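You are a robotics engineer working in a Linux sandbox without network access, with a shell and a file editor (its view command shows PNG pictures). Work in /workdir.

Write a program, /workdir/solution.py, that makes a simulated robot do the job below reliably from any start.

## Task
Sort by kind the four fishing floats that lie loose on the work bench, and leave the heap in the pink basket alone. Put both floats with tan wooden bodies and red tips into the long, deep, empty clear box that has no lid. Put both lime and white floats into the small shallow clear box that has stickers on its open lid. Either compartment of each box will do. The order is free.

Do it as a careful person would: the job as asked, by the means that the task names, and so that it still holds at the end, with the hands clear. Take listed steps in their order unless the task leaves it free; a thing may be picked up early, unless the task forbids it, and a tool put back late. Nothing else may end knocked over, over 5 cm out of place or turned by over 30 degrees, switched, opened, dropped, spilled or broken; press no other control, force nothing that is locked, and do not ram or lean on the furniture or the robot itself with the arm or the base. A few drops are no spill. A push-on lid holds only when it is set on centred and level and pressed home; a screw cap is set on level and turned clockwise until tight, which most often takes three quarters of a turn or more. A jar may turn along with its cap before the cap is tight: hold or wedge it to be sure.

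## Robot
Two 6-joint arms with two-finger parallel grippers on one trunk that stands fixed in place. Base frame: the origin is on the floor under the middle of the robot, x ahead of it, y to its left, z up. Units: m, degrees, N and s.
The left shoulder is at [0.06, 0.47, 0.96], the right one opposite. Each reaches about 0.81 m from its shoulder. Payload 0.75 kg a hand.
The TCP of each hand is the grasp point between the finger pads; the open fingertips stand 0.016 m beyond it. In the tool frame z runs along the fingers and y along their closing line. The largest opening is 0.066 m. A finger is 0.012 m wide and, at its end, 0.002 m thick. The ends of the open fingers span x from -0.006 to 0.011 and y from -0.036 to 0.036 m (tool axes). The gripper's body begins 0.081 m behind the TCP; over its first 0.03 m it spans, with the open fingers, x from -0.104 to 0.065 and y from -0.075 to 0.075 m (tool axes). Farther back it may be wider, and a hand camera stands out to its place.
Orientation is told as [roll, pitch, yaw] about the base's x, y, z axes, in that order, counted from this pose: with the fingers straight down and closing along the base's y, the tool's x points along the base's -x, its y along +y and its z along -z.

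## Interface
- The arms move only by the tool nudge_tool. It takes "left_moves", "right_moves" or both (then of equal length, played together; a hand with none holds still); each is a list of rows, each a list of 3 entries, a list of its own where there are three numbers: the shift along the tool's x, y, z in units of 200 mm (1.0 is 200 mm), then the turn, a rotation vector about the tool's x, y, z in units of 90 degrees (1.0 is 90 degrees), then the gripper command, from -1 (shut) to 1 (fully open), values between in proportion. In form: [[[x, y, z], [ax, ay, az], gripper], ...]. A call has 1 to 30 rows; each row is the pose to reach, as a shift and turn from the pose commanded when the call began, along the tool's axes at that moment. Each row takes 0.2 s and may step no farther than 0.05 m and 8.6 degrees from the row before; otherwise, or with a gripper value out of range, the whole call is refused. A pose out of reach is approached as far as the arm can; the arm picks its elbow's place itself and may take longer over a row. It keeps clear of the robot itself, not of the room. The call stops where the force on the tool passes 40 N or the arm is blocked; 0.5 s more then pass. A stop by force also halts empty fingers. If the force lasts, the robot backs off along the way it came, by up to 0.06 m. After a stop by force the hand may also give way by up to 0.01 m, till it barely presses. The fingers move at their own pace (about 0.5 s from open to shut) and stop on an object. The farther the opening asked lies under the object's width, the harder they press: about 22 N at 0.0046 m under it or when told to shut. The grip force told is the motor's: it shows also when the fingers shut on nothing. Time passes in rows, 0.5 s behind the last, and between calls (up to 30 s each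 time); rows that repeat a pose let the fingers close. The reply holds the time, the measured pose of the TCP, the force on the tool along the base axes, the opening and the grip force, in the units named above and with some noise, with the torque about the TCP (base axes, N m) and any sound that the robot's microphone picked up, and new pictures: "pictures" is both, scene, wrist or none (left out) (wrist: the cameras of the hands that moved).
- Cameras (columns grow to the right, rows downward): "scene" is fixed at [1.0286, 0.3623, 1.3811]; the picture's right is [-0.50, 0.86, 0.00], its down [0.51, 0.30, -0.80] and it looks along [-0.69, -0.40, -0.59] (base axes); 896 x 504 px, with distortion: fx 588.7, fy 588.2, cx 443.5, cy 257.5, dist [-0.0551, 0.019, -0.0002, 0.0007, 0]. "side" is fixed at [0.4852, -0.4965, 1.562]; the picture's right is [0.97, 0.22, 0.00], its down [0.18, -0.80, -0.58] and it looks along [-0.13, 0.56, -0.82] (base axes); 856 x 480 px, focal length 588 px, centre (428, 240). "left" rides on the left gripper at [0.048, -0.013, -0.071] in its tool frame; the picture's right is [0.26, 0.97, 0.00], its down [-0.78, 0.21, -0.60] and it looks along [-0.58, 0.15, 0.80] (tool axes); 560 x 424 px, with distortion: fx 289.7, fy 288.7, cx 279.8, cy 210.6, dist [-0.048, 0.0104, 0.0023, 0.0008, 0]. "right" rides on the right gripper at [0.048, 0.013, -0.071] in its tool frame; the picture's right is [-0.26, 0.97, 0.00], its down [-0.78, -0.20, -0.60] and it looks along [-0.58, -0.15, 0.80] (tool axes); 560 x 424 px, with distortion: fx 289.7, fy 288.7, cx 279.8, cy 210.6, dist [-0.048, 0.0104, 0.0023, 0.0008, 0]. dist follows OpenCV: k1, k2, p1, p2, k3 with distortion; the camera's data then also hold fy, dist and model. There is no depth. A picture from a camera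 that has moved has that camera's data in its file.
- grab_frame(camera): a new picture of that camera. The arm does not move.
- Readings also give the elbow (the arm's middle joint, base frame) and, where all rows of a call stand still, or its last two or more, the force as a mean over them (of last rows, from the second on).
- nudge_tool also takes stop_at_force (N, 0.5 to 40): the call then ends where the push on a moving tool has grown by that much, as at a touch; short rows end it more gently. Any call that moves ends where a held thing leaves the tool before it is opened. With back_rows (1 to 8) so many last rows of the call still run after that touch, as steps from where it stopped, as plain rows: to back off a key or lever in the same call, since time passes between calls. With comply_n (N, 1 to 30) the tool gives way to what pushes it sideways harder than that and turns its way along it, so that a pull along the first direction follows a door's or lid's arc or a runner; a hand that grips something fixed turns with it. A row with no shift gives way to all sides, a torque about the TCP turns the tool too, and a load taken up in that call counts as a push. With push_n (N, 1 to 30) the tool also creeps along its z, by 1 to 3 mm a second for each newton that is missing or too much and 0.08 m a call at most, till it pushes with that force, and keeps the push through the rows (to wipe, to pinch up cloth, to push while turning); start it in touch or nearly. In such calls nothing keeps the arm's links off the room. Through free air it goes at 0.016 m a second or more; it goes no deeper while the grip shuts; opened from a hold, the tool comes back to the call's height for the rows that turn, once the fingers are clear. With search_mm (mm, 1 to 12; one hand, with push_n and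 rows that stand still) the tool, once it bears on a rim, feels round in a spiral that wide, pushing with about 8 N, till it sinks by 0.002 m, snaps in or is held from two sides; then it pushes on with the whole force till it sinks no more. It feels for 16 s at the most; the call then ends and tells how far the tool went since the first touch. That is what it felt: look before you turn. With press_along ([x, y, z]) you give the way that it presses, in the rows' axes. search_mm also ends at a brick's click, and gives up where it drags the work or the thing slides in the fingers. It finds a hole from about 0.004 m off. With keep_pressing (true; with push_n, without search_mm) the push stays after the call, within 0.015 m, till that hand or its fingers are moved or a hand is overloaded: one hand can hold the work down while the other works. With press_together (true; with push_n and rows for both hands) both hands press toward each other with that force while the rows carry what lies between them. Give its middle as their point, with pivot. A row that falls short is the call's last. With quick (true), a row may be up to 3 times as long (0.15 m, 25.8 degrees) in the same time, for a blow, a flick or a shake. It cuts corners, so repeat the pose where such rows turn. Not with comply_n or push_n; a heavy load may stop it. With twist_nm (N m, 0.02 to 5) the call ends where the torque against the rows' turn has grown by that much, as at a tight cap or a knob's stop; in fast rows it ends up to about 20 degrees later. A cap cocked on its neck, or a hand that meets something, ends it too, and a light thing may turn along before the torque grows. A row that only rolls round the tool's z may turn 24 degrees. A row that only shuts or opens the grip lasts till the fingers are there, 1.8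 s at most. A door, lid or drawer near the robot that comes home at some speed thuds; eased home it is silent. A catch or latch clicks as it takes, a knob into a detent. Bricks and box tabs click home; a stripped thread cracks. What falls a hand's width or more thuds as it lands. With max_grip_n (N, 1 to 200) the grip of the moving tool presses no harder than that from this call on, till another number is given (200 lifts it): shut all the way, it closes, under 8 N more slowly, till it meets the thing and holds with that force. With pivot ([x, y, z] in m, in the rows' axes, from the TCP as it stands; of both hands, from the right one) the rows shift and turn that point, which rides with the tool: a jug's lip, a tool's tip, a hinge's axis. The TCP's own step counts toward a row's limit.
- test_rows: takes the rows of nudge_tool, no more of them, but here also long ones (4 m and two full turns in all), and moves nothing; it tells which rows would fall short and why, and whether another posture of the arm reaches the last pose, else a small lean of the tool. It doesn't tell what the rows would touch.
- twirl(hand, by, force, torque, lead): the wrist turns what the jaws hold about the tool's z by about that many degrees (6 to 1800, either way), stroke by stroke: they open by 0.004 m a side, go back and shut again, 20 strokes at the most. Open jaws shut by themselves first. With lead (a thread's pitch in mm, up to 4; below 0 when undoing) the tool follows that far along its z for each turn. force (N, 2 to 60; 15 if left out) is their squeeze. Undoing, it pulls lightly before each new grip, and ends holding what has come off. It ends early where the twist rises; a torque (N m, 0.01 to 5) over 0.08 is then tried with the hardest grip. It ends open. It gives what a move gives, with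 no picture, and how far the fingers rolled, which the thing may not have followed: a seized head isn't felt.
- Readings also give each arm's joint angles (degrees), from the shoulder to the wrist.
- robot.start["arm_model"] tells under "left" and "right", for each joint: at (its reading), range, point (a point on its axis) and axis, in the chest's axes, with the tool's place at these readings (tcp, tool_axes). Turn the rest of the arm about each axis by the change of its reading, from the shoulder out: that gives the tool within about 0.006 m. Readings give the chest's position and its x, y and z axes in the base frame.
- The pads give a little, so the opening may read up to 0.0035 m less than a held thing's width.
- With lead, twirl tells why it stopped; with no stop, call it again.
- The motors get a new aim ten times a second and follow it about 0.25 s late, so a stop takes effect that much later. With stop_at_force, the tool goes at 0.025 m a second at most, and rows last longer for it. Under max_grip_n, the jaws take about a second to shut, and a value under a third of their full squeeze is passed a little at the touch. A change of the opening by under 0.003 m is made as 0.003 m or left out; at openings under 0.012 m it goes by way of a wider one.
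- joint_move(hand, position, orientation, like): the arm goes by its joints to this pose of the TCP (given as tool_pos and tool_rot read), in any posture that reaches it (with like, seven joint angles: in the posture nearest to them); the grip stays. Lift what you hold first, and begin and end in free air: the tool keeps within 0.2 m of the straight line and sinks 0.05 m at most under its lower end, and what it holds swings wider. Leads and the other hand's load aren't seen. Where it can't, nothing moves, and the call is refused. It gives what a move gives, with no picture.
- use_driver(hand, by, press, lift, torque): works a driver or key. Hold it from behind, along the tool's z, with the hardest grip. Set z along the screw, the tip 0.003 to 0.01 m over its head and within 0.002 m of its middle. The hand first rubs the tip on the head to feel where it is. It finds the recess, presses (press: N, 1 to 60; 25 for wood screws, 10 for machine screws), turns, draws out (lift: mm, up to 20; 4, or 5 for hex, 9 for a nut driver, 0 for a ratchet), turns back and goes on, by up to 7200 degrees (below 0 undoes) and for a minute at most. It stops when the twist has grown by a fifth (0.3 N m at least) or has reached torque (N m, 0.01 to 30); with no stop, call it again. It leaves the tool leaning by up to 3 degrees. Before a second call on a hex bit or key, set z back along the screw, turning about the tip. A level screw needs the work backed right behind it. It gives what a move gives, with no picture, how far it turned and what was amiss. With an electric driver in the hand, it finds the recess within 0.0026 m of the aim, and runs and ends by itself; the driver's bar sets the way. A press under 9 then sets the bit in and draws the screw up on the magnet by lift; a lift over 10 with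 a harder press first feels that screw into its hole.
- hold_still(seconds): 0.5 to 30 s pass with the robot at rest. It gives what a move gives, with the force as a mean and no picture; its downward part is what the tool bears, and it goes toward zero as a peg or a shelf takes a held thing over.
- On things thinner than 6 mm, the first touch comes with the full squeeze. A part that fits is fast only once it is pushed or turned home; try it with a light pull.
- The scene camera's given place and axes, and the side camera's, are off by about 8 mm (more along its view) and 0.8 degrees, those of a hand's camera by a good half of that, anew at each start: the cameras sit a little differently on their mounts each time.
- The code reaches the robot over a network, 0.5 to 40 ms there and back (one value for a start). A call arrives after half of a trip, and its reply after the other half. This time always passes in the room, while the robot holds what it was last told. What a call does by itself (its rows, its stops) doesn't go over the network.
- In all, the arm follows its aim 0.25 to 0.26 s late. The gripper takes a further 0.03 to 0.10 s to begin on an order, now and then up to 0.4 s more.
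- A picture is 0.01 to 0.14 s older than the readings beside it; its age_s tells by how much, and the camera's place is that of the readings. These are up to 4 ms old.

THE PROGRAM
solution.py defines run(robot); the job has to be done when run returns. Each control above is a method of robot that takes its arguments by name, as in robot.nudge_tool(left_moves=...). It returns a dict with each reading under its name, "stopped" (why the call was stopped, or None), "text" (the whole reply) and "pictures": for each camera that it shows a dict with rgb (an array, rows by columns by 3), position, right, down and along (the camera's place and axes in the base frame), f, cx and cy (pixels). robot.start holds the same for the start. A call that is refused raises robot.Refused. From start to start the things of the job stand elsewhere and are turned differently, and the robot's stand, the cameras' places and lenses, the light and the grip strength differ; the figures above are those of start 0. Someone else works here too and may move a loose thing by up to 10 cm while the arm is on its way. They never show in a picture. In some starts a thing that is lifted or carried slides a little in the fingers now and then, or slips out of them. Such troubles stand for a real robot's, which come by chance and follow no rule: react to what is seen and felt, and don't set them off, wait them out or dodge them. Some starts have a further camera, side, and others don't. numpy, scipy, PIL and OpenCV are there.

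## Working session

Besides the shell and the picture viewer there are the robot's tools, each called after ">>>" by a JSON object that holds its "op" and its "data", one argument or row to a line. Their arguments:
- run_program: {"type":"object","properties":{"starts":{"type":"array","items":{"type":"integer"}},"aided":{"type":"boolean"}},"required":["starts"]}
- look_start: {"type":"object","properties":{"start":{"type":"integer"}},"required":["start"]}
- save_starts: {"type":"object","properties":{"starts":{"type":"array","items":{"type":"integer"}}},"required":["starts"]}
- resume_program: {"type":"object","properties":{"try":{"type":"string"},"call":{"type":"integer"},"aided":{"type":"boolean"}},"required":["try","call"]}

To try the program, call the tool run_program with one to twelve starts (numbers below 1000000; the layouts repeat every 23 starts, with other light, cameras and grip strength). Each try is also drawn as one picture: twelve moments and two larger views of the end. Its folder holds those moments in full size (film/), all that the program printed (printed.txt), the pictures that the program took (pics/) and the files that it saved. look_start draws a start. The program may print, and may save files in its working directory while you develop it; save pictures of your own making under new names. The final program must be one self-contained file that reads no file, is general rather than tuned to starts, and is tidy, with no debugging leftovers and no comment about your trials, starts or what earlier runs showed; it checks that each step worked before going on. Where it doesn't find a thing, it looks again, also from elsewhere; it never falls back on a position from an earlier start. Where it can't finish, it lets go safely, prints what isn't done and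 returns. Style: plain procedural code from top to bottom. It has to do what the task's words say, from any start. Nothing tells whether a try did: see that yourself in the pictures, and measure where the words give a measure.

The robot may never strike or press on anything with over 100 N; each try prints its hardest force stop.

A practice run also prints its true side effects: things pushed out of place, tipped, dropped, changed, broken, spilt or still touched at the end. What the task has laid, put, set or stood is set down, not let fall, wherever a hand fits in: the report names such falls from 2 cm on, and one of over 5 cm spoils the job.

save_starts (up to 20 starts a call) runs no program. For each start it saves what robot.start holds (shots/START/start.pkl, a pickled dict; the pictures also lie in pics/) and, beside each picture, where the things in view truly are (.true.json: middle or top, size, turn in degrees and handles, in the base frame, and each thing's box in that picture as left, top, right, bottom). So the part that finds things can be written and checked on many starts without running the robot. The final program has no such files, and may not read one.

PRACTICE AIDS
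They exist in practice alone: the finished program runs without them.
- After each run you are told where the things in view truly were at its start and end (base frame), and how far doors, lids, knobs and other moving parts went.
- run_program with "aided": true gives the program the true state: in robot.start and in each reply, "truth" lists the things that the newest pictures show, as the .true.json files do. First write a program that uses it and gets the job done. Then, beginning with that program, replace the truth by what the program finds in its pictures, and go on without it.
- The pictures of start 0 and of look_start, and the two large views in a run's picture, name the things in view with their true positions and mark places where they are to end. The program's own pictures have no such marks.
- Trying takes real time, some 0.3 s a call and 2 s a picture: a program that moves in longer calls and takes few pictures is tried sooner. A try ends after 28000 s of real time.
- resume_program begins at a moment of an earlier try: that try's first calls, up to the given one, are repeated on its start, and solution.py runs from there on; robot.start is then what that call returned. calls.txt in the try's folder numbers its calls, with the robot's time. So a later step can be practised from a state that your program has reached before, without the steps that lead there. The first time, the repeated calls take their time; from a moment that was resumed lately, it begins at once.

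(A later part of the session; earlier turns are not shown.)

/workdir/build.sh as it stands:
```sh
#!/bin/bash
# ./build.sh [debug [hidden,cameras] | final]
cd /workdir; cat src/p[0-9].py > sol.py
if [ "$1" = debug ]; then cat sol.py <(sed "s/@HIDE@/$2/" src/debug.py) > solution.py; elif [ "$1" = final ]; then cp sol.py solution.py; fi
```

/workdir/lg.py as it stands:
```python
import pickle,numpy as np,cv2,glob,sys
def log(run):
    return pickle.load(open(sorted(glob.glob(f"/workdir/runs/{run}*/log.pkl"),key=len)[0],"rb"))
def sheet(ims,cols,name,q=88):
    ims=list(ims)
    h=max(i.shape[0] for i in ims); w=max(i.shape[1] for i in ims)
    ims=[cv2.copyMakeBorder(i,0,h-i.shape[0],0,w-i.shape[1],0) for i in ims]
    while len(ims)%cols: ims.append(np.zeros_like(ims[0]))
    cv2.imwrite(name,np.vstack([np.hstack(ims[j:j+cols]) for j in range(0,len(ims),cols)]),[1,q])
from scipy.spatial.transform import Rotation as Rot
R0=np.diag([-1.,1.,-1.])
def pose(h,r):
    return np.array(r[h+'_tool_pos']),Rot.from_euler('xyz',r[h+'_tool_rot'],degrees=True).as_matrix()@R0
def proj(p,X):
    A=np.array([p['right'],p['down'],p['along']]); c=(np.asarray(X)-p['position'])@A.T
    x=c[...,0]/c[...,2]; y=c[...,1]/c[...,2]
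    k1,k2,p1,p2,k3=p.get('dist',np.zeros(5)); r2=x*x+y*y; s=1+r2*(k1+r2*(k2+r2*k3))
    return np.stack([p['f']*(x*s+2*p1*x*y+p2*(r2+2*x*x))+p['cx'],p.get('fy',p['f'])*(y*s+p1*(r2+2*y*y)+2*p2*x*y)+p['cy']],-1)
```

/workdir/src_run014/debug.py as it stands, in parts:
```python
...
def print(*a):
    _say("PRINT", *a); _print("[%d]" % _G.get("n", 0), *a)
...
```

```bash
cd /workdir && ls runs/015_start100 runs/015_start100/film; head -c 1500 runs/015_start100/calls.txt
```

```text
runs/015_start100:
calls.txt
film
film.png
pics
printed.txt
solution.py

runs/015_start100/film:
00_0s.png
01_19s.png
02_47s.png
03_66s.png
04_87s.png
05_108s.png
06_137s.png
07_173s.png
08_205s.png
09_245s.png
10_292s.png
11_332s.png
1 0.8 s joint_move
2 1.6 s joint_move
3 4.7 s nudge_tool
4 8.9 s nudge_tool
5 8.9 s grab_frame
6 9.0 s grab_frame
7 19.2 s nudge_tool
8 19.3 s grab_frame
9 22.8 s nudge_tool
10 22.9 s grab_frame
11 28.5 s nudge_tool
12 29.8 s nudge_tool
13 29.8 s grab_frame
14 35.0 s nudge_tool
15 37.7 s nudge_tool
16 37.7 s grab_frame
17 41.3 s nudge_tool
18 41.4 s grab_frame
19 46.8 s nudge_tool
20 48.1 s nudge_tool
21 48.1 s grab_frame
22 52.2 s nudge_tool
23 52.2 s grab_frame
24 52.3 s grab_frame
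25 66.3 s nudge_tool
26 66.3 s grab_frame
27 70.2 s nudge_tool
28 70.2 s grab_frame
29 73.3 s nudge_tool
30 74.2 s nudge_tool
31 75.2 s nudge_tool
32 76.1 s nudge_tool
33 77.0 s nudge_tool
34 78.1 s nudge_tool
35 80.1 s nudge_tool
36 81.6 s nudge_tool
37 81.7 s grab_frame
38 86.8 s nudge_tool
39 86.8 s grab_frame
40 88.6 s nudge_tool
41 89.5 s nudge_tool
42 90.5 s nudge_tool
43 91.4 s nudge_tool
44 92.3 s nudge_tool
45 93.3 s nudge_tool
46 94.2 s nudge_tool
47 95.1 s nudge_tool
48 96.9 s nudge_tool
49 99.4 s nudge_tool
50 101.0 s nudge_tool
51 104.5 s nudge_tool
52 104.6 s grab_frame
53 108.4 s nudge_tool
54 108.4 s grab_frame
55 108.5 s grab_frame
56 122.7 s nudge_tool
57 122.7 s grab_frame
58 126.1 s nudge_tool
59 126.1 s grab_frame
60 128.1 s nudge_tool
61 129.0 s nudge_tool
62 129.9 s nudge_tool
63 130.9 s nudge_tool
64 131.8 s nudge_tool
65 132.7 s nudge_tool
66 133.8 s nudge_tool
67 135.6 s nudge_tool
68 137.1 s nudge_tool
69 137.1 s grab_frame
70 142.8 s nudge_tool
71 145.8 s nudge_tool
72
```

View /workdir/runs/015_start102/film.png

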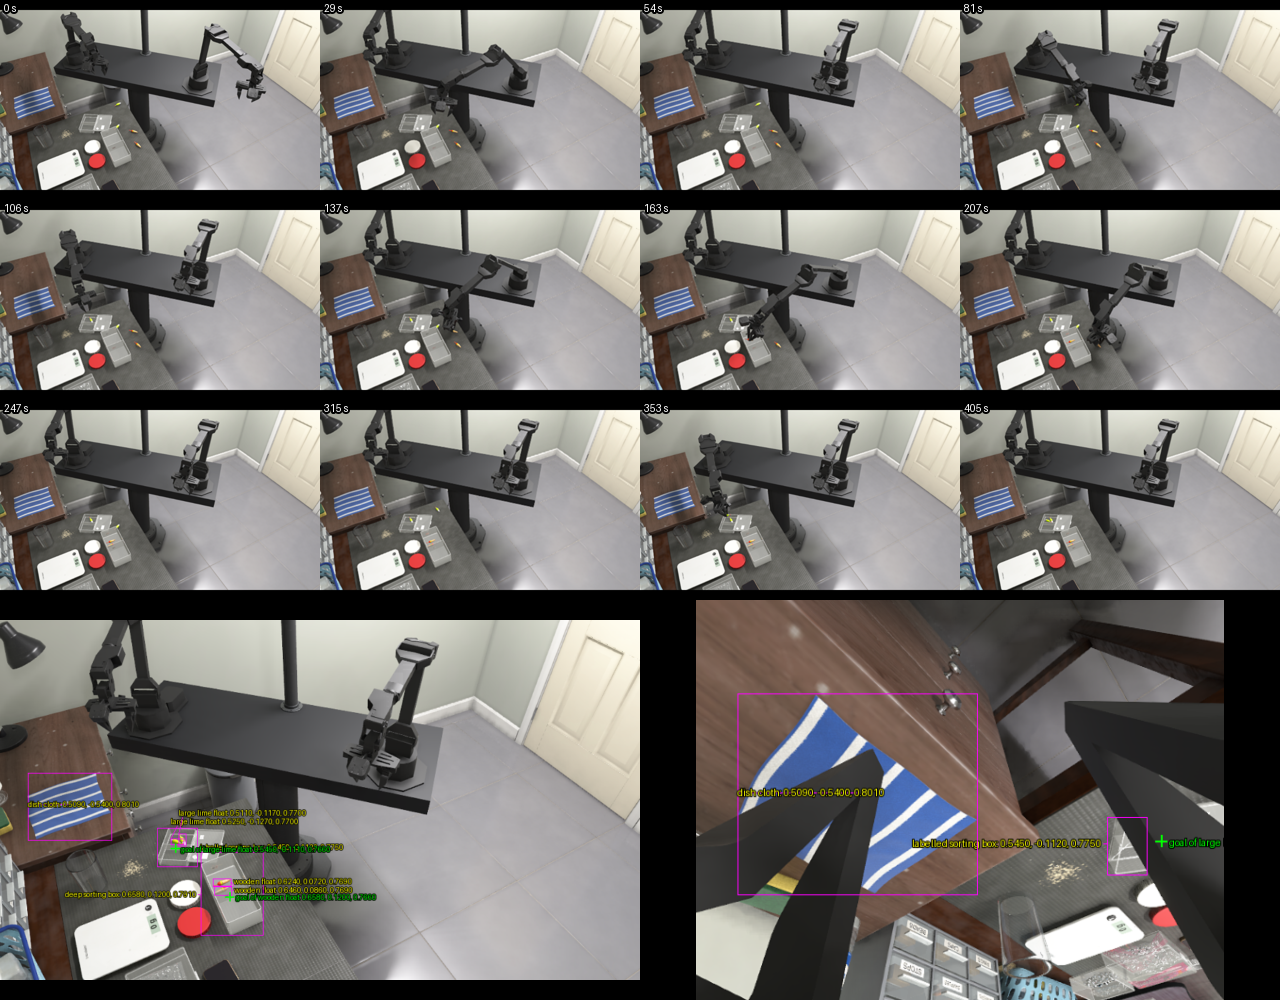

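>>> {"op": "run_program", "data": {
  "starts": [108,109,110,111,112,113,114,115]
}}

```text
start 108: the program ran to its end; ended at 314 s after 169 calls; force stops 0; side effects: none; picture: runs/016_start108/film.png
truly, at the start (base frame, m): wooden float middle [0.643, 0.247, 0.766], turned 99.0 degrees; deep sorting box middle [0.603, 0.077, 0.791], turned -138.0 degrees; wooden float middle [0.48, 0.163, 0.766], turned -112.0 degrees; large lime float middle [0.37, 0.023, 0.767], turned -101.0 degrees; labelled sorting box middle [0.467, -0.167, 0.775], turned -100.0 degrees; large lime float middle [0.315, -0.04, 0.767], turned -153.0 degrees; labelled sorting box lid middle [0.558, -0.183, 0.785], turned to 179.5 degrees (shut 0.0, open 182.0); white jar lid middle [0.654, -0.046, 0.767], turned -135.0 degrees; scale tare button middle [0.731, -0.116, 0.779], slid to -0.0 (shut 0.0, open 0.002)
truly, at the end (base frame, m): wooden float middle [0.592, 0.045, 0.769], turned 142.0 degrees; deep sorting box middle [0.603, 0.077, 0.791], turned -137.0 degrees; wooden float middle [0.568, 0.031, 0.769], turned -52.0 degrees; large lime float middle [0.464, -0.194, 0.77], turned 170.0 degrees; labelled sorting box middle [0.467, -0.167, 0.775], turned -100.0 degrees; large lime float middle [0.477, -0.134, 0.77], turned -131.0 degrees; dish cloth middle [0.474, -0.575, 0.801], its own corners [[0.465, -0.41, 0.801], [0.312, -0.578, 0.802], [0.481, -0.733, 0.801], [0.633, -0.565, 0.801]], 100% lying open; labelled sorting box lid middle [0.558, -0.183, 0.785], turned to 179.5 degrees (shut 0.0, open 182.0); test glass middle [0.707, -0.311, 0.822], turned -135.0 degrees
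truly, parts that move: labelled sorting box lid turns from 0 (shut) to 182 (open) degrees: 179.5 at the start, 179.5 to 179.5 on the way, 179.5 at the end; scale tare button slides from 0 (shut) to 2 (open) mm: -0 at the start, -0 to -0 on the way, -0 at the end; swivel box lid turns from 0 (shut) to 182 (open) degrees: -0 at the start, -0 to -0 on the way, -0 at the end
a lime float is set down in the shallow box
a wooden float is set down in the deep box
a lime float is set down in the shallow box
a wooden float is set down in the deep box
sorted: 2 of 2 wooden floats in the deep box, 2 of 2 lime floats in the shallow box

start 109: the program ran to its end; ended at 334 s after 176 calls; force stops 0; side effects: none; picture: runs/016_start109/film.png
truly, at the start (base frame, m): wooden float middle [0.669, 0.265, 0.766], turned 104.0 degrees; deep sorting box middle [0.622, 0.085, 0.791], turned -135.0 degrees; wooden float middle [0.594, 0.18, 0.766], turned -152.0 degrees; large lime float middle [0.38, 0.052, 0.767], turned -146.0 degrees; labelled sorting box middle [0.489, -0.143, 0.775], turned -51.0 degrees; large lime float middle [0.4, -0.066, 0.767], turned 116.0 degrees; labelled sorting box lid middle [0.561, -0.086, 0.785], turned to 179.5 degrees (shut 0.0, open 182.0); white jar lid middle [0.654, -0.046, 0.767], turned -135.0 degrees
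truly, at the end (base frame, m): wooden float middle [0.649, 0.084, 0.769], turned 135.0 degrees; deep sorting box middle [0.668, 0.12, 0.791], turned -134.0 degrees; wooden float middle [0.64, 0.068, 0.769], turned 141.0 degrees; large lime float middle [0.492, -0.173, 0.77], turned -179.0 degrees; labelled sorting box middle [0.489, -0.143, 0.775], turned -51.0 degrees; large lime float middle [0.469, -0.118, 0.77], turned 96.0 degrees; dish cloth middle [0.474, -0.575, 0.801], its own corners [[0.465, -0.41, 0.801], [0.312, -0.578, 0.802], [0.481, -0.733, 0.801], [0.633, -0.565, 0.801]], 100% lying open
truly, parts that move: labelled sorting box lid turns from 0 (shut) to 182 (open) degrees: 179.5 at the start, 179.5 to 179.5 on the way, 179.5 at the end; scale tare button slides from 0 (shut) to 2 (open) mm: -0 at the start, -0 to -0 on the way, -0 at the end; swivel box lid turns from 0 (shut) to 182 (open) degrees: -0 at the start, -0 to -0 on the way, -0 at the end
a lime float is set down in the shallow box
trying again: the hand is held up on the way down
a wooden float is set down in the deep box
a lime float is set down in the shallow box
a wooden float is set down in the deep box
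sorted: 2 of 2 wooden floats in the deep box, 2 of 2 lime floats in the shallow box

start 110: the program ran to its end; ended at 329 s after 172 calls; force stops 0; side effects: none; picture: runs/016_start110/film.png
truly, at the start (base frame, m): wooden float middle [0.569, 0.157, 0.766], turned 106.0 degrees; deep sorting box middle [0.622, 0.085, 0.791], turned -135.0 degrees; wooden float middle [0.416, 0.118, 0.766], turned -103.0 degrees; large lime float middle [0.505, -0.047, 0.767], turned 21.0 degrees; labelled sorting box middle [0.514, -0.179, 0.775], turned -57.0 degrees; large lime float middle [0.409, -0.075, 0.767], turned 41.0 degrees; labelled sorting box lid middle [0.591, -0.129, 0.785], turned to 179.5 degrees (shut 0.0, open 182.0)
truly, at the end (base frame, m): wooden float middle [0.602, 0.045, 0.769], turned 141.0 degrees; deep sorting box middle [0.621, 0.084, 0.791], turned -135.0 degrees; wooden float middle [0.585, 0.029, 0.769], turned -48.0 degrees; large lime float middle [0.528, -0.211, 0.77], turned 153.0 degrees; labelled sorting box middle [0.514, -0.179, 0.775], turned -57.0 degrees; large lime float middle [0.494, -0.141, 0.77], turned 37.0 degrees; dish cloth middle [0.474, -0.575, 0.801], its own corners [[0.465, -0.41, 0.801], [0.312, -0.578, 0.802], [0.481, -0.733, 0.801], [0.633, -0.565, 0.801]], 100% lying open; labelled sorting box lid middle [0.591, -0.129, 0.785], turned to 179.6 degrees (shut 0.0, open 182.0); test glass middle [0.707, -0.311, 0.822], turned -135.0 degrees
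truly, parts that move: labelled sorting box lid turns from 0 (shut) to 182 (open) degrees: 179.5 at the start, 179.5 to 179.6 on the way, 179.6 at the end; scale tare button slides from 0 (shut) to 2 (open) mm: -0 at the start, -0 to -0 on the way, -0 at the end; swivel box lid turns from 0 (shut) to 182 (open) degrees: -0 at the start, -0 to -0 on the way, -0 at the end; top right small parts cabinet drawer slides from 0 (shut) to 117 (open) mm: 0 at the start, 0 to 0 on the way, 0 at the end
a wooden float is set down in the deep box
a lime float is set down in the shallow box
a wooden float is set down in the deep box
a lime float is set down in the shallow box
sorted: 2 of 2 wooden floats in the deep box, 2 of 2 lime floats in the shallow box

start 111: the program ran to its end; ended at 395 s after 208 calls; force stops 0; side effects: none; picture: runs/016_start111/film.png
truly, at the start (base frame, m): wooden float middle [0.604, 0.278, 0.766], turned -136.0 degrees; deep sorting box middle [0.676, 0.141, 0.791], turned -132.0 degrees; wooden float middle [0.482, 0.178, 0.766], turned -142.0 degrees; large lime float middle [0.422, 0.109, 0.767], turned -34.0 degrees; labelled sorting box middle [0.56, -0.136, 0.775], turned 40.0 degrees; large lime float middle [0.372, 0.058, 0.767], turned -144.0 degrees; labelled sorting box lid middle [0.501, -0.066, 0.785], turned to 179.5 degrees (shut 0.0, open 182.0)
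truly, at the end (base frame, m): wooden float middle [0.652, 0.102, 0.769], turned 151.0 degrees; deep sorting box middle [0.676, 0.141, 0.791], turned -132.0 degrees; wooden float middle [0.632, 0.073, 0.769], turned -51.0 degrees; large lime float middle [0.536, -0.144, 0.77], turned -48.0 degrees; labelled sorting box middle [0.56, -0.136, 0.775], turned 40.0 degrees; large lime float middle [0.533, -0.165, 0.77], turned 172.0 degrees; dish cloth middle [0.509, -0.54, 0.801], its own corners [[0.5, -0.374, 0.801], [0.348, -0.542, 0.802], [0.516, -0.698, 0.801], [0.669, -0.53, 0.801]], 100% lying open; labelled sorting box lid middle [0.501, -0.066, 0.785], turned to 179.5 degrees (shut 0.0, open 182.0)
truly, parts that move: labelled sorting box lid turns from 0 (shut) to 182 (open) degrees: 179.5 at the start, 179.5 to 179.5 on the way, 179.5 at the end; scale tare button slides from 0 (shut) to 2 (open) mm: -0 at the start, -0 to -0 on the way, -0 at the end; swivel box lid turns from 0 (shut) to 182 (open) degrees: -0 at the start, -0 to -0 on the way, -0 at the end
a wooden float is set down in the deep box
a wooden float is set down in the deep box
a lime float is set down in the shallow box
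a lime float is set down for the other hand
a lime float is set down in the shallow box
sorted: 2 of 2 wooden floats in the deep box, 2 of 2 lime floats in the shallow box

start 112: the program ran to its end; ended at 348 s after 175 calls; force stops 0; side effects: none; picture: runs/016_start112/film.png
truly, at the start (base frame, m): wooden float middle [0.541, 0.213, 0.766], turned -134.0 degrees; deep sorting box middle [0.622, 0.085, 0.791], turned -135.0 degrees; wooden float middle [0.504, 0.215, 0.766], turned -140.0 degrees; large lime float middle [0.435, 0.064, 0.767], turned 41.0 degrees; labelled sorting box middle [0.5, -0.138, 0.775], turned 10.0 degrees; large lime float middle [0.397, -0.029, 0.767], turned -140.0 degrees; labelled sorting box lid middle [0.483, -0.048, 0.785], turned to 179.5 degrees (shut 0.0, open 182.0); white jar lid middle [0.654, -0.046, 0.767], turned -135.0 degrees
truly, at the end (base frame, m): wooden float middle [0.611, 0.056, 0.769], turned 137.0 degrees; deep sorting box middle [0.622, 0.085, 0.791], turned -135.0 degrees; wooden float middle [0.597, 0.038, 0.769], turned 135.0 degrees; large lime float middle [0.536, -0.12, 0.77], turned 153.0 degrees; labelled sorting box middle [0.5, -0.138, 0.775], turned 10.0 degrees; large lime float middle [0.471, -0.151, 0.77], turned -22.0 degrees; dish cloth middle [0.474, -0.575, 0.801], its own corners [[0.465, -0.41, 0.801], [0.312, -0.578, 0.802], [0.481, -0.733, 0.801], [0.633, -0.565, 0.801]], 100% lying open
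truly, parts that move: labelled sorting box lid turns from 0 (shut) to 182 (open) degrees: 179.5 at the start, 179.5 to 179.5 on the way, 179.5 at the end; scale tare button slides from 0 (shut) to 2 (open) mm: -0 at the start, -0 to -0 on the way, -0 at the end; swivel box lid turns from 0 (shut) to 182 (open) degrees: -0 at the start, -0 to -0 on the way, -0 at the end
a wooden float is set down in the deep box
a wooden float is set down in the deep box
a lime float is set down in the shallow box
a lime float is set down in the shallow box
sorted: 2 of 2 wooden floats in the deep box, 2 of 2 lime floats in the shallow box

start 113: the program ran to its end; ended at 352 s after 181 calls; force stops 0; side effects: none; picture: runs/016_start113/film.png
truly, at the start (base frame, m): wooden float middle [0.657, 0.243, 0.766], turned -38.0 degrees; deep sorting box middle [0.707, 0.147, 0.791], turned -136.0 degrees; wooden float middle [0.52, 0.136, 0.766], turned -13.0 degrees; large lime float middle [0.503, 0.031, 0.767], turned 152.0 degrees; labelled sorting box middle [0.513, -0.126, 0.775], turned -57.0 degrees; large lime float middle [0.385, -0.085, 0.767], turned -122.0 degrees; labelled sorting box lid middle [0.59, -0.076, 0.785], turned to 179.5 degrees (shut 0.0, open 182.0)
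truly, at the end (base frame, m): wooden float middle [0.697, 0.134, 0.769], turned -55.0 degrees; deep sorting box middle [0.706, 0.149, 0.791], turned -137.0 degrees; wooden float middle [0.678, 0.113, 0.769], turned -75.0 degrees; large lime float middle [0.498, -0.108, 0.77], turned -95.0 degrees; labelled sorting box middle [0.513, -0.125, 0.775], turned -57.0 degrees; large lime float middle [0.536, -0.151, 0.77], turned 160.0 degrees; dish cloth middle [0.545, -0.575, 0.801], its own corners [[0.536, -0.41, 0.801], [0.383, -0.577, 0.802], [0.552, -0.733, 0.801], [0.704, -0.565, 0.801]], 100% lying open
truly, parts that move: labelled sorting box lid turns from 0 (shut) to 182 (open) degrees: 179.5 at the start, 179.5 to 179.5 on the way, 179.5 at the end; scale tare button slides from 0 (shut) to 2 (open) mm: -0 at the start, -0 to -0 on the way, -0 at the end; swivel box lid turns from 0 (shut) to 182 (open) degrees: -0 at the start, -0 to -0 on the way, -0 at the end
a lime float is set down in the shallow box
trying again: the hand is held up on the way down
a wooden float is set down in the deep box
a wooden float is set down in the deep box
a lime float is set down in the shallow box
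sorted: 2 of 2 wooden floats in the deep box, 2 of 2 lime floats in the shallow box

start 114: the program ran to its end; ended at 387 s after 202 calls; force stops 0; side effects: none; picture: runs/016_start114/film.png
truly, at the start (base frame, m): wooden float middle [0.638, 0.255, 0.766], turned 83.0 degrees; deep sorting box middle [0.595, 0.046, 0.791], turned 44.0 degrees; wooden float middle [0.589, 0.197, 0.766], turned -35.0 degrees; large lime float middle [0.475, 0.112, 0.767], turned 140.0 degrees; labelled sorting box middle [0.489, -0.182, 0.775], turned 99.0 degrees; large lime float middle [0.326, -0.011, 0.767], turned 156.0 degrees; labelled sorting box lid middle [0.398, -0.197, 0.785], turned to 179.5 degrees (shut 0.0, open 182.0); white jar lid middle [0.654, -0.046, 0.767], turned -135.0 degrees; red jar lid middle [0.728, 0.021, 0.767], turned -135.0 degrees
truly, at the end (base frame, m): wooden float middle [0.585, 0.016, 0.769], turned 135.0 degrees; deep sorting box middle [0.595, 0.046, 0.791], turned 44.0 degrees; wooden float middle [0.568, -0.001, 0.769], turned -44.0 degrees; large lime float middle [0.503, -0.218, 0.77], turned 41.0 degrees; labelled sorting box middle [0.489, -0.182, 0.775], turned 99.0 degrees; large lime float middle [0.476, -0.156, 0.77], turned -50.0 degrees; labelled sorting box lid middle [0.398, -0.197, 0.785], turned to 179.5 degrees (shut 0.0, open 182.0); dish cloth middle [0.474, -0.575, 0.801], its own corners [[0.465, -0.41, 0.801], [0.312, -0.578, 0.802], [0.481, -0.733, 0.801], [0.633, -0.565, 0.801]], 100% lying open; test glass middle [0.707, -0.311, 0.822], turned -135.0 degrees
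truly, parts that move: labelled sorting box lid turns from 0 (shut) to 182 (open) degrees: 179.5 at the start, 179.5 to 179.5 on the way, 179.5 at the end; scale tare button slides from 0 (shut) to 2 (open) mm: -0 at the start, -0 to -0 on the way, -0 at the end; swivel box lid turns from 0 (shut) to 182 (open) degrees: -0 at the start, -0 to -0 on the way, -0 at the end
a lime float is set down in the shallow box
a wooden float is set down in the deep box
a wooden float is set down in the deep box
a lime float is set down for the other hand
a lime float is set down in the shallow box
sorted: 2 of 2 wooden floats in the deep box, 2 of 2 lime floats in the shallow box

start 115: the program ran to its end; ended at 328 s after 166 calls; force stops 0; side effects: none; picture: runs/016_start115/film.png
truly, at the start (base frame, m): wooden float middle [0.609, 0.201, 0.766], turned -57.0 degrees; deep sorting box middle [0.622, 0.085, 0.791], turned -135.0 degrees; wooden float middle [0.513, 0.127, 0.766], turned 22.0 degrees; large lime float middle [0.383, -0.02, 0.767], turned -83.0 degrees; labelled sorting box middle [0.44, -0.168, 0.775], turned -30.0 degrees; large lime float middle [0.325, 0.014, 0.767], turned 9.0 degrees; labelled sorting box lid middle [0.486, -0.088, 0.785], turned to 179.4 degrees (shut 0.0, open 182.0); white jar lid middle [0.654, -0.046, 0.767], turned -135.0 degrees
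truly, at the end (base frame, m): wooden float middle [0.611, 0.052, 0.769], turned -25.0 degrees; deep sorting box middle [0.622, 0.085, 0.791], turned -135.0 degrees; wooden float middle [0.586, 0.033, 0.769], turned -42.0 degrees; large lime float middle [0.464, -0.177, 0.77], turned -121.0 degrees; labelled sorting box middle [0.44, -0.168, 0.775], turned -30.0 degrees; large lime float middle [0.417, -0.157, 0.77], turned 63.0 degrees; dish cloth middle [0.474, -0.575, 0.801], its own corners [[0.465, -0.41, 0.801], [0.312, -0.577, 0.802], [0.481, -0.733, 0.801], [0.634, -0.565, 0.801]], 100% lying open; labelled sorting box lid middle [0.486, -0.088, 0.785], turned to 179.7 degrees (shut 0.0, open 182.0)
truly, parts that move: labelled sorting box lid turns from 0 (shut) to 182 (open) degrees: 179.4 at the start, 179.4 to 179.7 on the way, 179.7 at the end; scale tare button slides from 0 (shut) to 2 (open) mm: -0 at the start, -0 to -0 on the way, -0 at the end; swivel box lid turns from 0 (shut) to 182 (open) degrees: -0 at the start, -0 to -0 on the way, -0 at the end
a lime float is set down in the shallow box
a lime float is set down in the shallow box
a wooden float is set down in the deep box
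a wooden float is set down in the deep box
sorted: 2 of 2 wooden floats in the deep box, 2 of 2 lime floats in the shallow box
```

```bash
cd /workdir && cat > inside.py <<'EOF'
# stdin rows: start | deep x y yaw | shallow x y yaw | 2 wooden x y z yaw | 2 lime x y z yaw ; prints the least room between a float's ends and the outer walls
import sys, numpy as np
for l in sys.stdin:
    v=[float(a) for a in l.replace('|',' ').split()]
    if not v: continue
    s=v[0]; out=[]
    for box,half,fl,L in ((v[1:4],(.108,.048),(v[7:11],v[11:15]),.027),(v[4:7],(.063,.045),(v[15:19],v[19:23]),.0255)):
        a=np.radians(box[2]); R=np.array([[np.cos(a),-np.sin(a)],[np.sin(a),np.cos(a)]])
        for f in fl:
            d=np.array([np.cos(np.radians(f[3])),np.sin(np.radians(f[3]))])
            ends=(np.array([f[:2]])+np.outer([-L,L],d)-box[:2])@R
            out.append("%4.0f/z%.0f"%((np.array(half)-abs(ends)).min()*1000,(f[2]-.76)*1000))
    print(int(s),*out)
EOF
python inside.py <<'EOF'
100 .658 .12 -135 .469 -.132 138 .638 .081 .769 -45 .623 .067 .769 141 .459 -.103 .77 -70 .442 -.12 .77 170
101 .622 .085 -135 .453 -.093 170 .598 .042 .769 -43 .58 .023 .769 -42 .413 -.096 .77 122 .423 -.08 .769 -162
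102 .658 .12 -135 .545 -.112 14 .646 .086 .769 136 .624 .072 .769 -43 .525 -.127 .77 80 .511 -.117 .77 -131
103 .622 .085 -135 .51 -.178 89 .615 .056 .769 134 .591 .037 .769 137 .526 -.152 .77 -122 .509 -.217 .77 1
104 .638 .107 41 .455 -.175 -76 .602 .054 .769 -39 .616 .071 .769 117 .439 -.144 .77 -46 .469 -.212 .77 -167
105 .622 .085 -135 .543 -.179 1 .593 .032 .769 -43 .611 .051 .769 -57 .579 -.188 .77 88 .514 -.182 .77 -146
106 .622 .085 -135 .537 -.166 0 .595 .046 .769 -52 .586 .037 .769 -45 .512 -.183 .77 -17 .507 -.155 .77 -37
107 .478 .169 -85 .466 -.173 25 .479 .225 .769 8 .482 .116 .769 -176 .495 -.154 .77 -117 .448 -.197 .77 53
EOF
```

```text
100    8/z9    8/z9   14/z10   13/z10
101    8/z9    7/z9    7/z10    9/z9
102    5/z9   11/z9   12/z10    8/z10
103    5/z9    9/z9   15/z10   19/z10
104    5/z9    9/z9    7/z10   15/z10
105    4/z9    5/z9   10/z10   13/z10
106   13/z9   13/z9   14/z10   13/z10
107   15/z9   20/z9    9/z10   14/z10
```

```bash
cd /workdir && python inside.py <<'EOF'
108 .603 .077 -137 .467 -.167 -100 .592 .045 .769 142 .568 .031 .769 -52 .464 -.194 .77 170 .477 -.134 .77 -131
109 .668 .12 -134 .489 -.143 -51 .649 .084 .769 135 .64 .068 .769 141 .492 -.173 .77 -179 .469 -.118 .77 96
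110 .621 .084 -135 .514 -.179 -57 .602 .045 .769 141 .585 .029 .769 -48 .528 -.211 .77 153 .494 -.141 .77 37
111 .676 .141 -132 .56 -.136 40 .652 .102 .769 151 .632 .073 .769 -51 .536 -.144 .77 -48 .533 -.165 .77 172
112 .622 .085 -135 .5 -.138 10 .611 .056 .769 137 .597 .038 .769 135 .536 -.12 .77 153 .471 -.151 .77 -22
113 .706 .149 -137 .513 -.125 -57 .697 .134 .769 -55 .678 .113 .769 -75 .498 -.108 .77 -95 .536 -.151 .77 160
114 .595 .046 44 .489 -.182 99 .585 .016 .769 135 .568 -.001 .769 -44 .503 -.218 .77 41 .476 -.156 .77 -50
115 .622 .085 -135 .44 -.168 -30 .611 .052 .769 -25 .586 .033 .769 -42 .464 -.177 .77 -121 .417 -.157 .77 63
EOF
ls runs/016_start109/pics | tr '\n' ' '; sed -n 50,110p runs/016_start109/calls.txt | tr '\n' ';'
```

```text
108    5/z9   11/z9   18/z10    7/z10
109   10/z9    5/z9    8/z10   10/z10
110    7/z9    8/z9    6/z10   16/z10
111   13/z9    9/z9   10/z10    7/z10
112    8/z9    5/z9    4/z10   11/z10
113   16/z9   17/z9   20/z10    8/z10
114    6/z9    6/z9   12/z10   13/z10
115    7/z9   10/z9   15/z10   18/z10
000_left.json 000_left.png 000_right.json 000_right.png 000_scene.json 000_scene.png 000_side.json 000_side.png 006_scene.json 006_scene.png 007_side.json 007_side.png 010_left.json 010_left.png 012_left.json 012_left.png 016_left.json 016_left.png 020_right.json 020_right.png 023_right.json 023_right.png 027_right.json 027_right.png 030_scene.json 030_scene.png 031_side.json 031_side.png 034_right.json 034_right.png 036_right.json 036_right.png 047_right.json 047_right.png 049_right.json 049_right.png 066_right.json 066_right.png 069_scene.json 069_scene.png 070_side.json 070_side.png 073_left.json 073_left.png 075_left.json 075_left.png 087_left.json 087_left.png 091_left.json 091_left.png 098_scene.json 098_scene.png 100_left.json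 100_left.png 120_left.json 120_left.png 122_scene.json 122_scene.png 123_side.json 123_side.png 126_right.json 126_right.png 128_right.json 128_right.png 138_right.json 138_right.png 142_right.json 142_right.png 157_right.json 157_right.png 159_scene.json 159_scene.png 160_side.json 160_side.png 163_left.json 163_left.png 165_left.json 165_left.png 176_left.json 176_left.png 179_left.json 179_left.png 197_left.json 197_left.png 199_scene.json 199_scene.png 200_side.json 200_side.png 202_left.json 202_left.png 206_right.json 206_right.png 50 97.4 s nudge_tool;51 98.9 s nudge_tool;52 102.3 s nudge_tool;53 102.3 s grab_frame;54 106.6 s nudge_tool;55 106.7 s grab_frame;56 106.7 s grab_frame;57 119.7 s nudge_tool;58 119.7 s grab_frame;59 123.4 s nudge_tool;60 123.4 s grab_frame;61 125.4 s nudge_tool;62 126.3 s nudge_tool;63 127.3 s nudge_tool;64 128.2 s nudge_tool;65 129.1 s nudge_tool;66 130.0 s nudge_tool;67 131.3 s nudge_tool;68 133.3 s nudge_tool;69 134.8 s nudge_tool;70 134.8 s grab_frame;71 140.4 s nudge_tool;72 141.1 s nudge_tool;73 141.1 s grab_frame;74 143.9 s nudge_tool;75 144.8 s nudge_tool;76 145.8 s nudge_tool;77 146.9 s nudge_tool;78 148.4 s nudge_tool;79 148.4 s grab_frame;80 152.7 s nudge_tool;81 152.7 s grab_frame;82 155.5 s nudge_tool;83 156.4 s nudge_tool;84 157.4 s nudge_tool;85 158.3 s nudge_tool;86 159.2 s nudge_tool;87 160.1 s nudge_tool;88 161.0 s nudge_tool;89 162.0 s nudge_tool;90 162.9 s nudge_tool;91 163.8 s nudge_tool;92 164.7 s nudge_tool;93 165.7 s nudge_tool;94 167.0 s nudge_tool;95 169.9 s nudge_tool;96 171.4 s nudge_tool;97 176.8 s nudge_tool;98 176.8 s grab_frame;99 181.7 s nudge_tool;100 181.7 s grab_frame;101 181.8 s grab_frame;102 197.2 s nudge_tool;103 197.2 s grab_frame;104 201.2 s nudge_tool;105 201.2 s grab_frame;106 203.3 s nudge_tool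;107 204.2 s nudge_tool;108 205.2 s nudge_tool;109 206.1 s nudge_tool;110 207.0 s nudge_tool;
```

View /workdir/runs/016_start109/film.png

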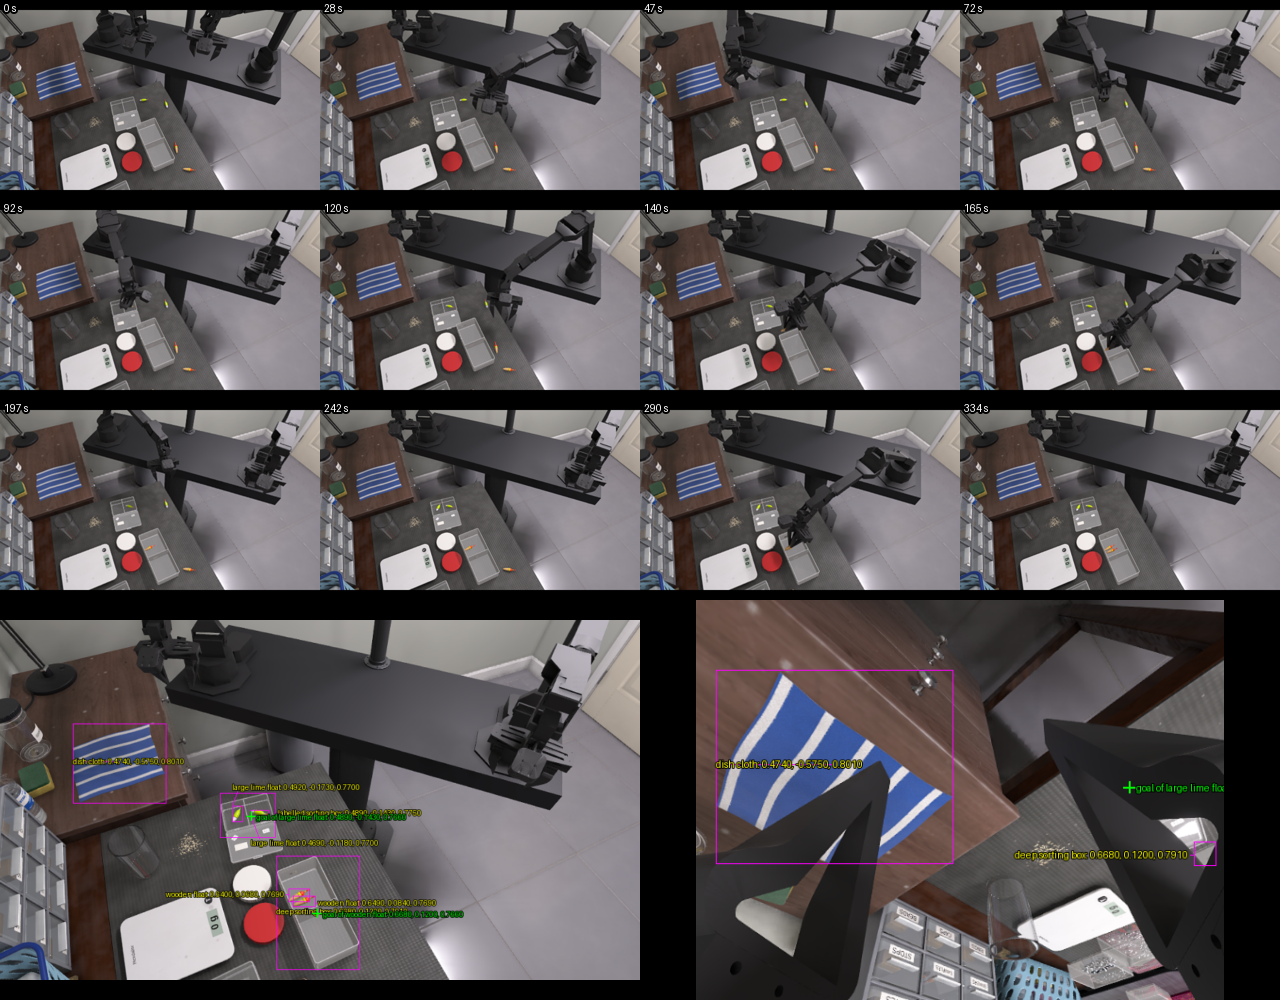

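```bash
cd /workdir && python - <<'EOF'
import cv2, numpy as np
d='runs/016_start109/pics/'
ims=[cv2.imread(d+n+'.png') for n in ('087_left','091_left','100_left')]
a=cv2.imread(d+'069_scene.png')[200:504,150:710]; b=cv2.imread(d+'098_scene.png')[200:504,150:710]
c=cv2.imread('runs/016_start109/film/06_140s.png'); print(c.shape); c=cv2.resize(c,(896,504))[200:504,150:710]
cv2.imwrite('v.jpg',np.vstack([np.hstack(ims),np.hstack([a,c,b])]))
EOF
```

```text
(400, 640, 3)
```

View /workdir/v.jpg

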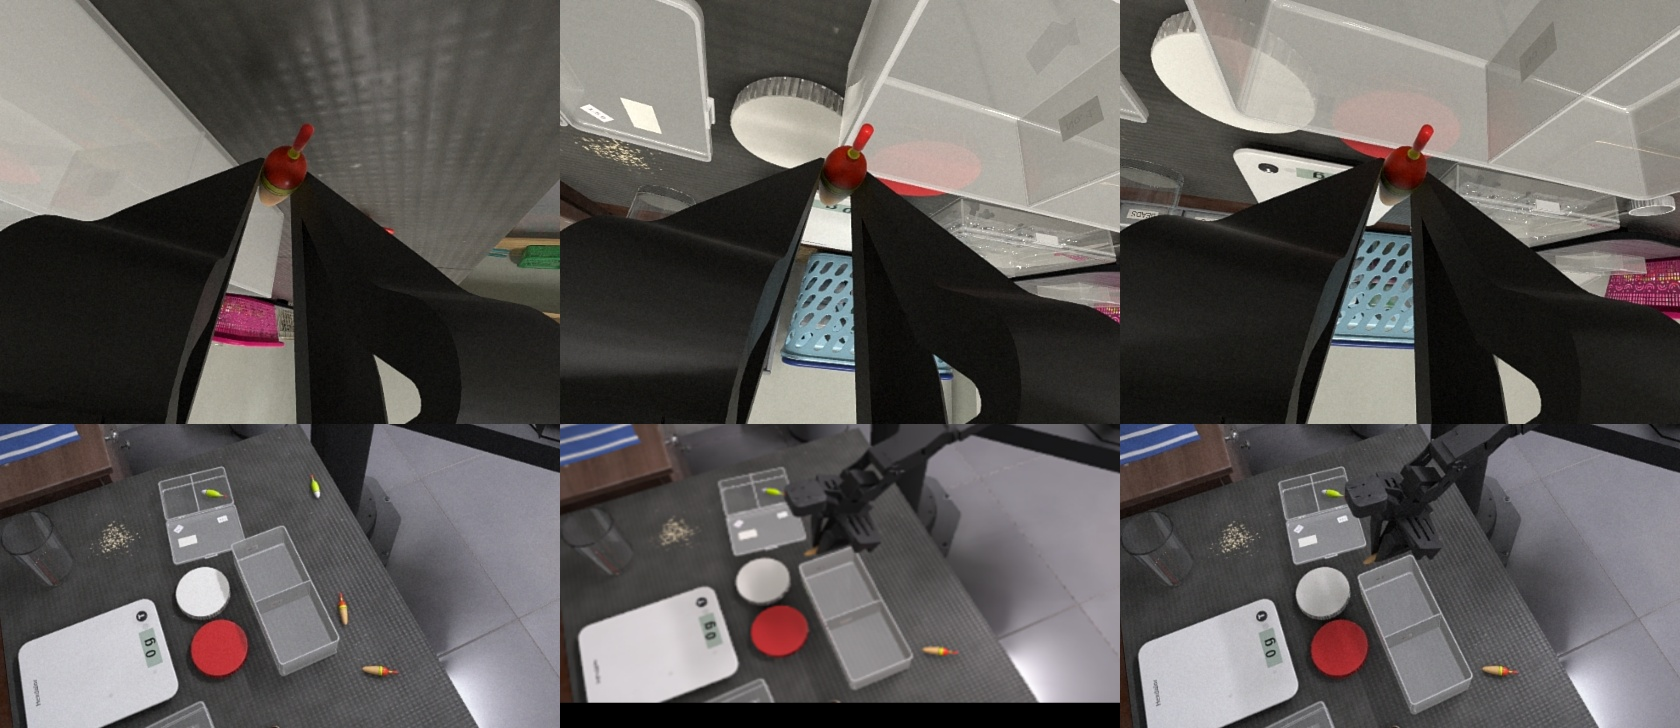

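```bash
cd /workdir && cp solution.py final_run016.py && cp -r src src_run016 && ./build.sh debug; cat tr.sh; cat rp.py; cat hv.py
```

```text
#!/bin/bash
# tr.sh RUNDIR [from to]
grep -v "match_known\|absorb_box\|search_box" /workdir/runs/$1*/trace.txt | sed 's/ dq \[[^]]*\]//; s/ ([0-9.]*s)$//; s/  */ /g' | awk -F'[][ ]+' -v a=${2:-0} -v b=${3:-9999} '($2>=a && $2<=b) || $2==""' | cut -c1-170
import sys,cv2,numpy as np,functools
from lg import sheet
import lg
import sol as S
from sol import DEG
np.set_printoptions(suppress=True,linewidth=220,precision=2)
@functools.lru_cache(3)
def log(run): return lg.log(run)
def at(run,n,name=None):
    L=log(run); w=S.new_world(L[0][2])
    for k in range(n+1):
        if 'left_tool_pos' in L[k][2]: w['reading']=L[k][2]
    s=L[n][3]
    if s and len(s['x'])==len(w['x']):
        w['x']=s['x'].copy(); w['found']=set(s['found']); w['calibrated']=set(s['calibrated'])
        if s['cov'] is not None: w['cov']=s['cov'].copy()
    w['held']=s and s['held']
    ps=L[n][2]['pictures']; name=name or list(ps)[0]
    p=dict(ps[name],rgb=cv2.imdecode(ps[name]['rgb'],1))
    shot=S.make_shot(w,name,p)
    if name in S.HANDS: S.mask_fingers(w,shot)
    return w,shot,p['rgb'][...,::-1].copy()
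def truth(run,n):
    T={}
    L=log(run)
    return L[n][2].get('truth') or []
def dots(im,px,col,z=1,r=2):
    for p in px:
        if np.isfinite(p).all() and abs(p).max()<5000: cv2.circle(im,tuple(np.rint((p+.5)*z-.5).astype(int).tolist()),r,col,-1)
def draw_trace(im,tr,box,z=1):
    dots(im,S.project(tr['camera'],S.rim_outline(box)[0]),(0,0,255),z)
    if tr['count']: dots(im,tr['pixels'],(0,200,0),z)
if __name__=='__main__':
    ims=[]
    for n in map(int,sys.argv[3:]):
        w,shot,im=at(sys.argv[1],n); box=sys.argv[2]
        tr=S.match_known_box(w,shot,box); z=1.5
        im=cv2.resize(im,None,fx=z,fy=z)
        dots(im,S.project(S.box_camera(w,shot,box),S.rim_outline(box)[0]),(255,0,0),z,1)
        draw_trace(im,tr,box,z); cv2.putText(im,f"{n} {tr['count']}/{tr['expected']}",(5,20),0,.6,(0,0,0),2); ims.append(im[:420])
    sheet(ims,2,'v.jpg')
import sys,cv2,numpy as np,pickle,glob
from lg import sheet
ims=[]
for a in sys.argv[1:]:
    if 'start' in a: L=pickle.load(open(sorted(glob.glob(f'/workdir/runs/{a}*/log.pkl'),key=len)[0],'rb')); run=a; continue
    for k,p in L[int(a)][2]['pictures'].items():
        im=cv2.imdecode(p['rgb'],1)[...,::-1].copy(); cv2.putText(im,f'{run[4:]} {a} {k}',(5,20),0,.6,(0,255,255),2); ims.append(im)
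sheet(ims,min(3,len(ims)),'v.jpg')
```

>>> {"op": "run_program", "data": {
  "starts": [109,113],
  "aided": true
}}

```text
start 109: the program ran to its end; ended at 318 s after 169 calls; force stops 0; side effects: none; picture: runs/017_start109/film.png
truly, at the start (base frame, m): wooden float middle [0.669, 0.265, 0.766], turned 104.0 degrees; deep sorting box middle [0.622, 0.085, 0.791], turned -135.0 degrees; wooden float middle [0.594, 0.18, 0.766], turned -152.0 degrees; large lime float middle [0.38, 0.052, 0.767], turned -146.0 degrees; labelled sorting box middle [0.489, -0.143, 0.775], turned -51.0 degrees; large lime float middle [0.4, -0.066, 0.767], turned 116.0 degrees; labelled sorting box lid middle [0.561, -0.086, 0.785], turned to 179.5 degrees (shut 0.0, open 182.0); white jar lid middle [0.654, -0.046, 0.767], turned -135.0 degrees
truly, at the end (base frame, m): wooden float middle [0.605, 0.052, 0.769], turned 139.0 degrees; deep sorting box middle [0.622, 0.085, 0.791], turned -135.0 degrees; wooden float middle [0.586, 0.034, 0.769], turned 139.0 degrees; large lime float middle [0.495, -0.178, 0.77], turned 172.0 degrees; labelled sorting box middle [0.489, -0.143, 0.775], turned -51.0 degrees; large lime float middle [0.473, -0.122, 0.77], turned -139.0 degrees; dish cloth middle [0.474, -0.575, 0.801], its own corners [[0.465, -0.41, 0.801], [0.312, -0.578, 0.802], [0.481, -0.733, 0.801], [0.633, -0.565, 0.801]], 100% lying open
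truly, parts that move: labelled sorting box lid turns from 0 (shut) to 182 (open) degrees: 179.5 at the start, 179.5 to 179.6 on the way, 179.6 at the end; scale tare button slides from 0 (shut) to 2 (open) mm: -0 at the start, -0 to -0 on the way, -0 at the end; swivel box lid turns from 0 (shut) to 182 (open) degrees: -0 at the start, -0 to -0 on the way, -0 at the end
[54] a lime float is set down in the shallow box
[91] a wooden float is set down in the deep box
[124] a lime float is set down in the shallow box
[160] a wooden float is set down in the deep box
[169] sorted: 2 of 2 wooden floats in the deep box, 2 of 2 lime floats in the shallow box

start 113: the program ran to its end; ended at 335 s after 168 calls; force stops 0; side effects: none; picture: runs/017_start113/film.png
truly, at the start (base frame, m): wooden float middle [0.657, 0.243, 0.766], turned -38.0 degrees; deep sorting box middle [0.707, 0.147, 0.791], turned -136.0 degrees; wooden float middle [0.52, 0.136, 0.766], turned -13.0 degrees; large lime float middle [0.503, 0.031, 0.767], turned 152.0 degrees; labelled sorting box middle [0.513, -0.126, 0.775], turned -57.0 degrees; large lime float middle [0.385, -0.085, 0.767], turned -122.0 degrees; labelled sorting box lid middle [0.59, -0.076, 0.785], turned to 179.5 degrees (shut 0.0, open 182.0)
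truly, at the end (base frame, m): wooden float middle [0.687, 0.11, 0.769], turned -48.0 degrees; deep sorting box middle [0.707, 0.148, 0.791], turned -136.0 degrees; wooden float middle [0.672, 0.095, 0.769], turned -46.0 degrees; large lime float middle [0.529, -0.149, 0.77], turned 179.0 degrees; labelled sorting box middle [0.513, -0.126, 0.775], turned -57.0 degrees; large lime float middle [0.51, -0.09, 0.77], turned 161.0 degrees; dish cloth middle [0.545, -0.575, 0.801], its own corners [[0.536, -0.41, 0.801], [0.383, -0.577, 0.802], [0.552, -0.733, 0.801], [0.704, -0.565, 0.801]], 100% lying open
truly, parts that move: labelled sorting box lid turns from 0 (shut) to 182 (open) degrees: 179.5 at the start, 179.5 to 179.6 on the way, 179.6 at the end; scale tare button slides from 0 (shut) to 2 (open) mm: -0 at the start, -0 to -0 on the way, -0 at the end; swivel box lid turns from 0 (shut) to 182 (open) degrees: -0 at the start, -0 to -0 on the way, -0 at the end
[53] a lime float is set down in the shallow box
[90] a wooden float is set down in the deep box
[127] a wooden float is set down in the deep box
[159] a lime float is set down in the shallow box
[168] sorted: 2 of 2 wooden floats in the deep box, 2 of 2 lime floats in the shallow box
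```

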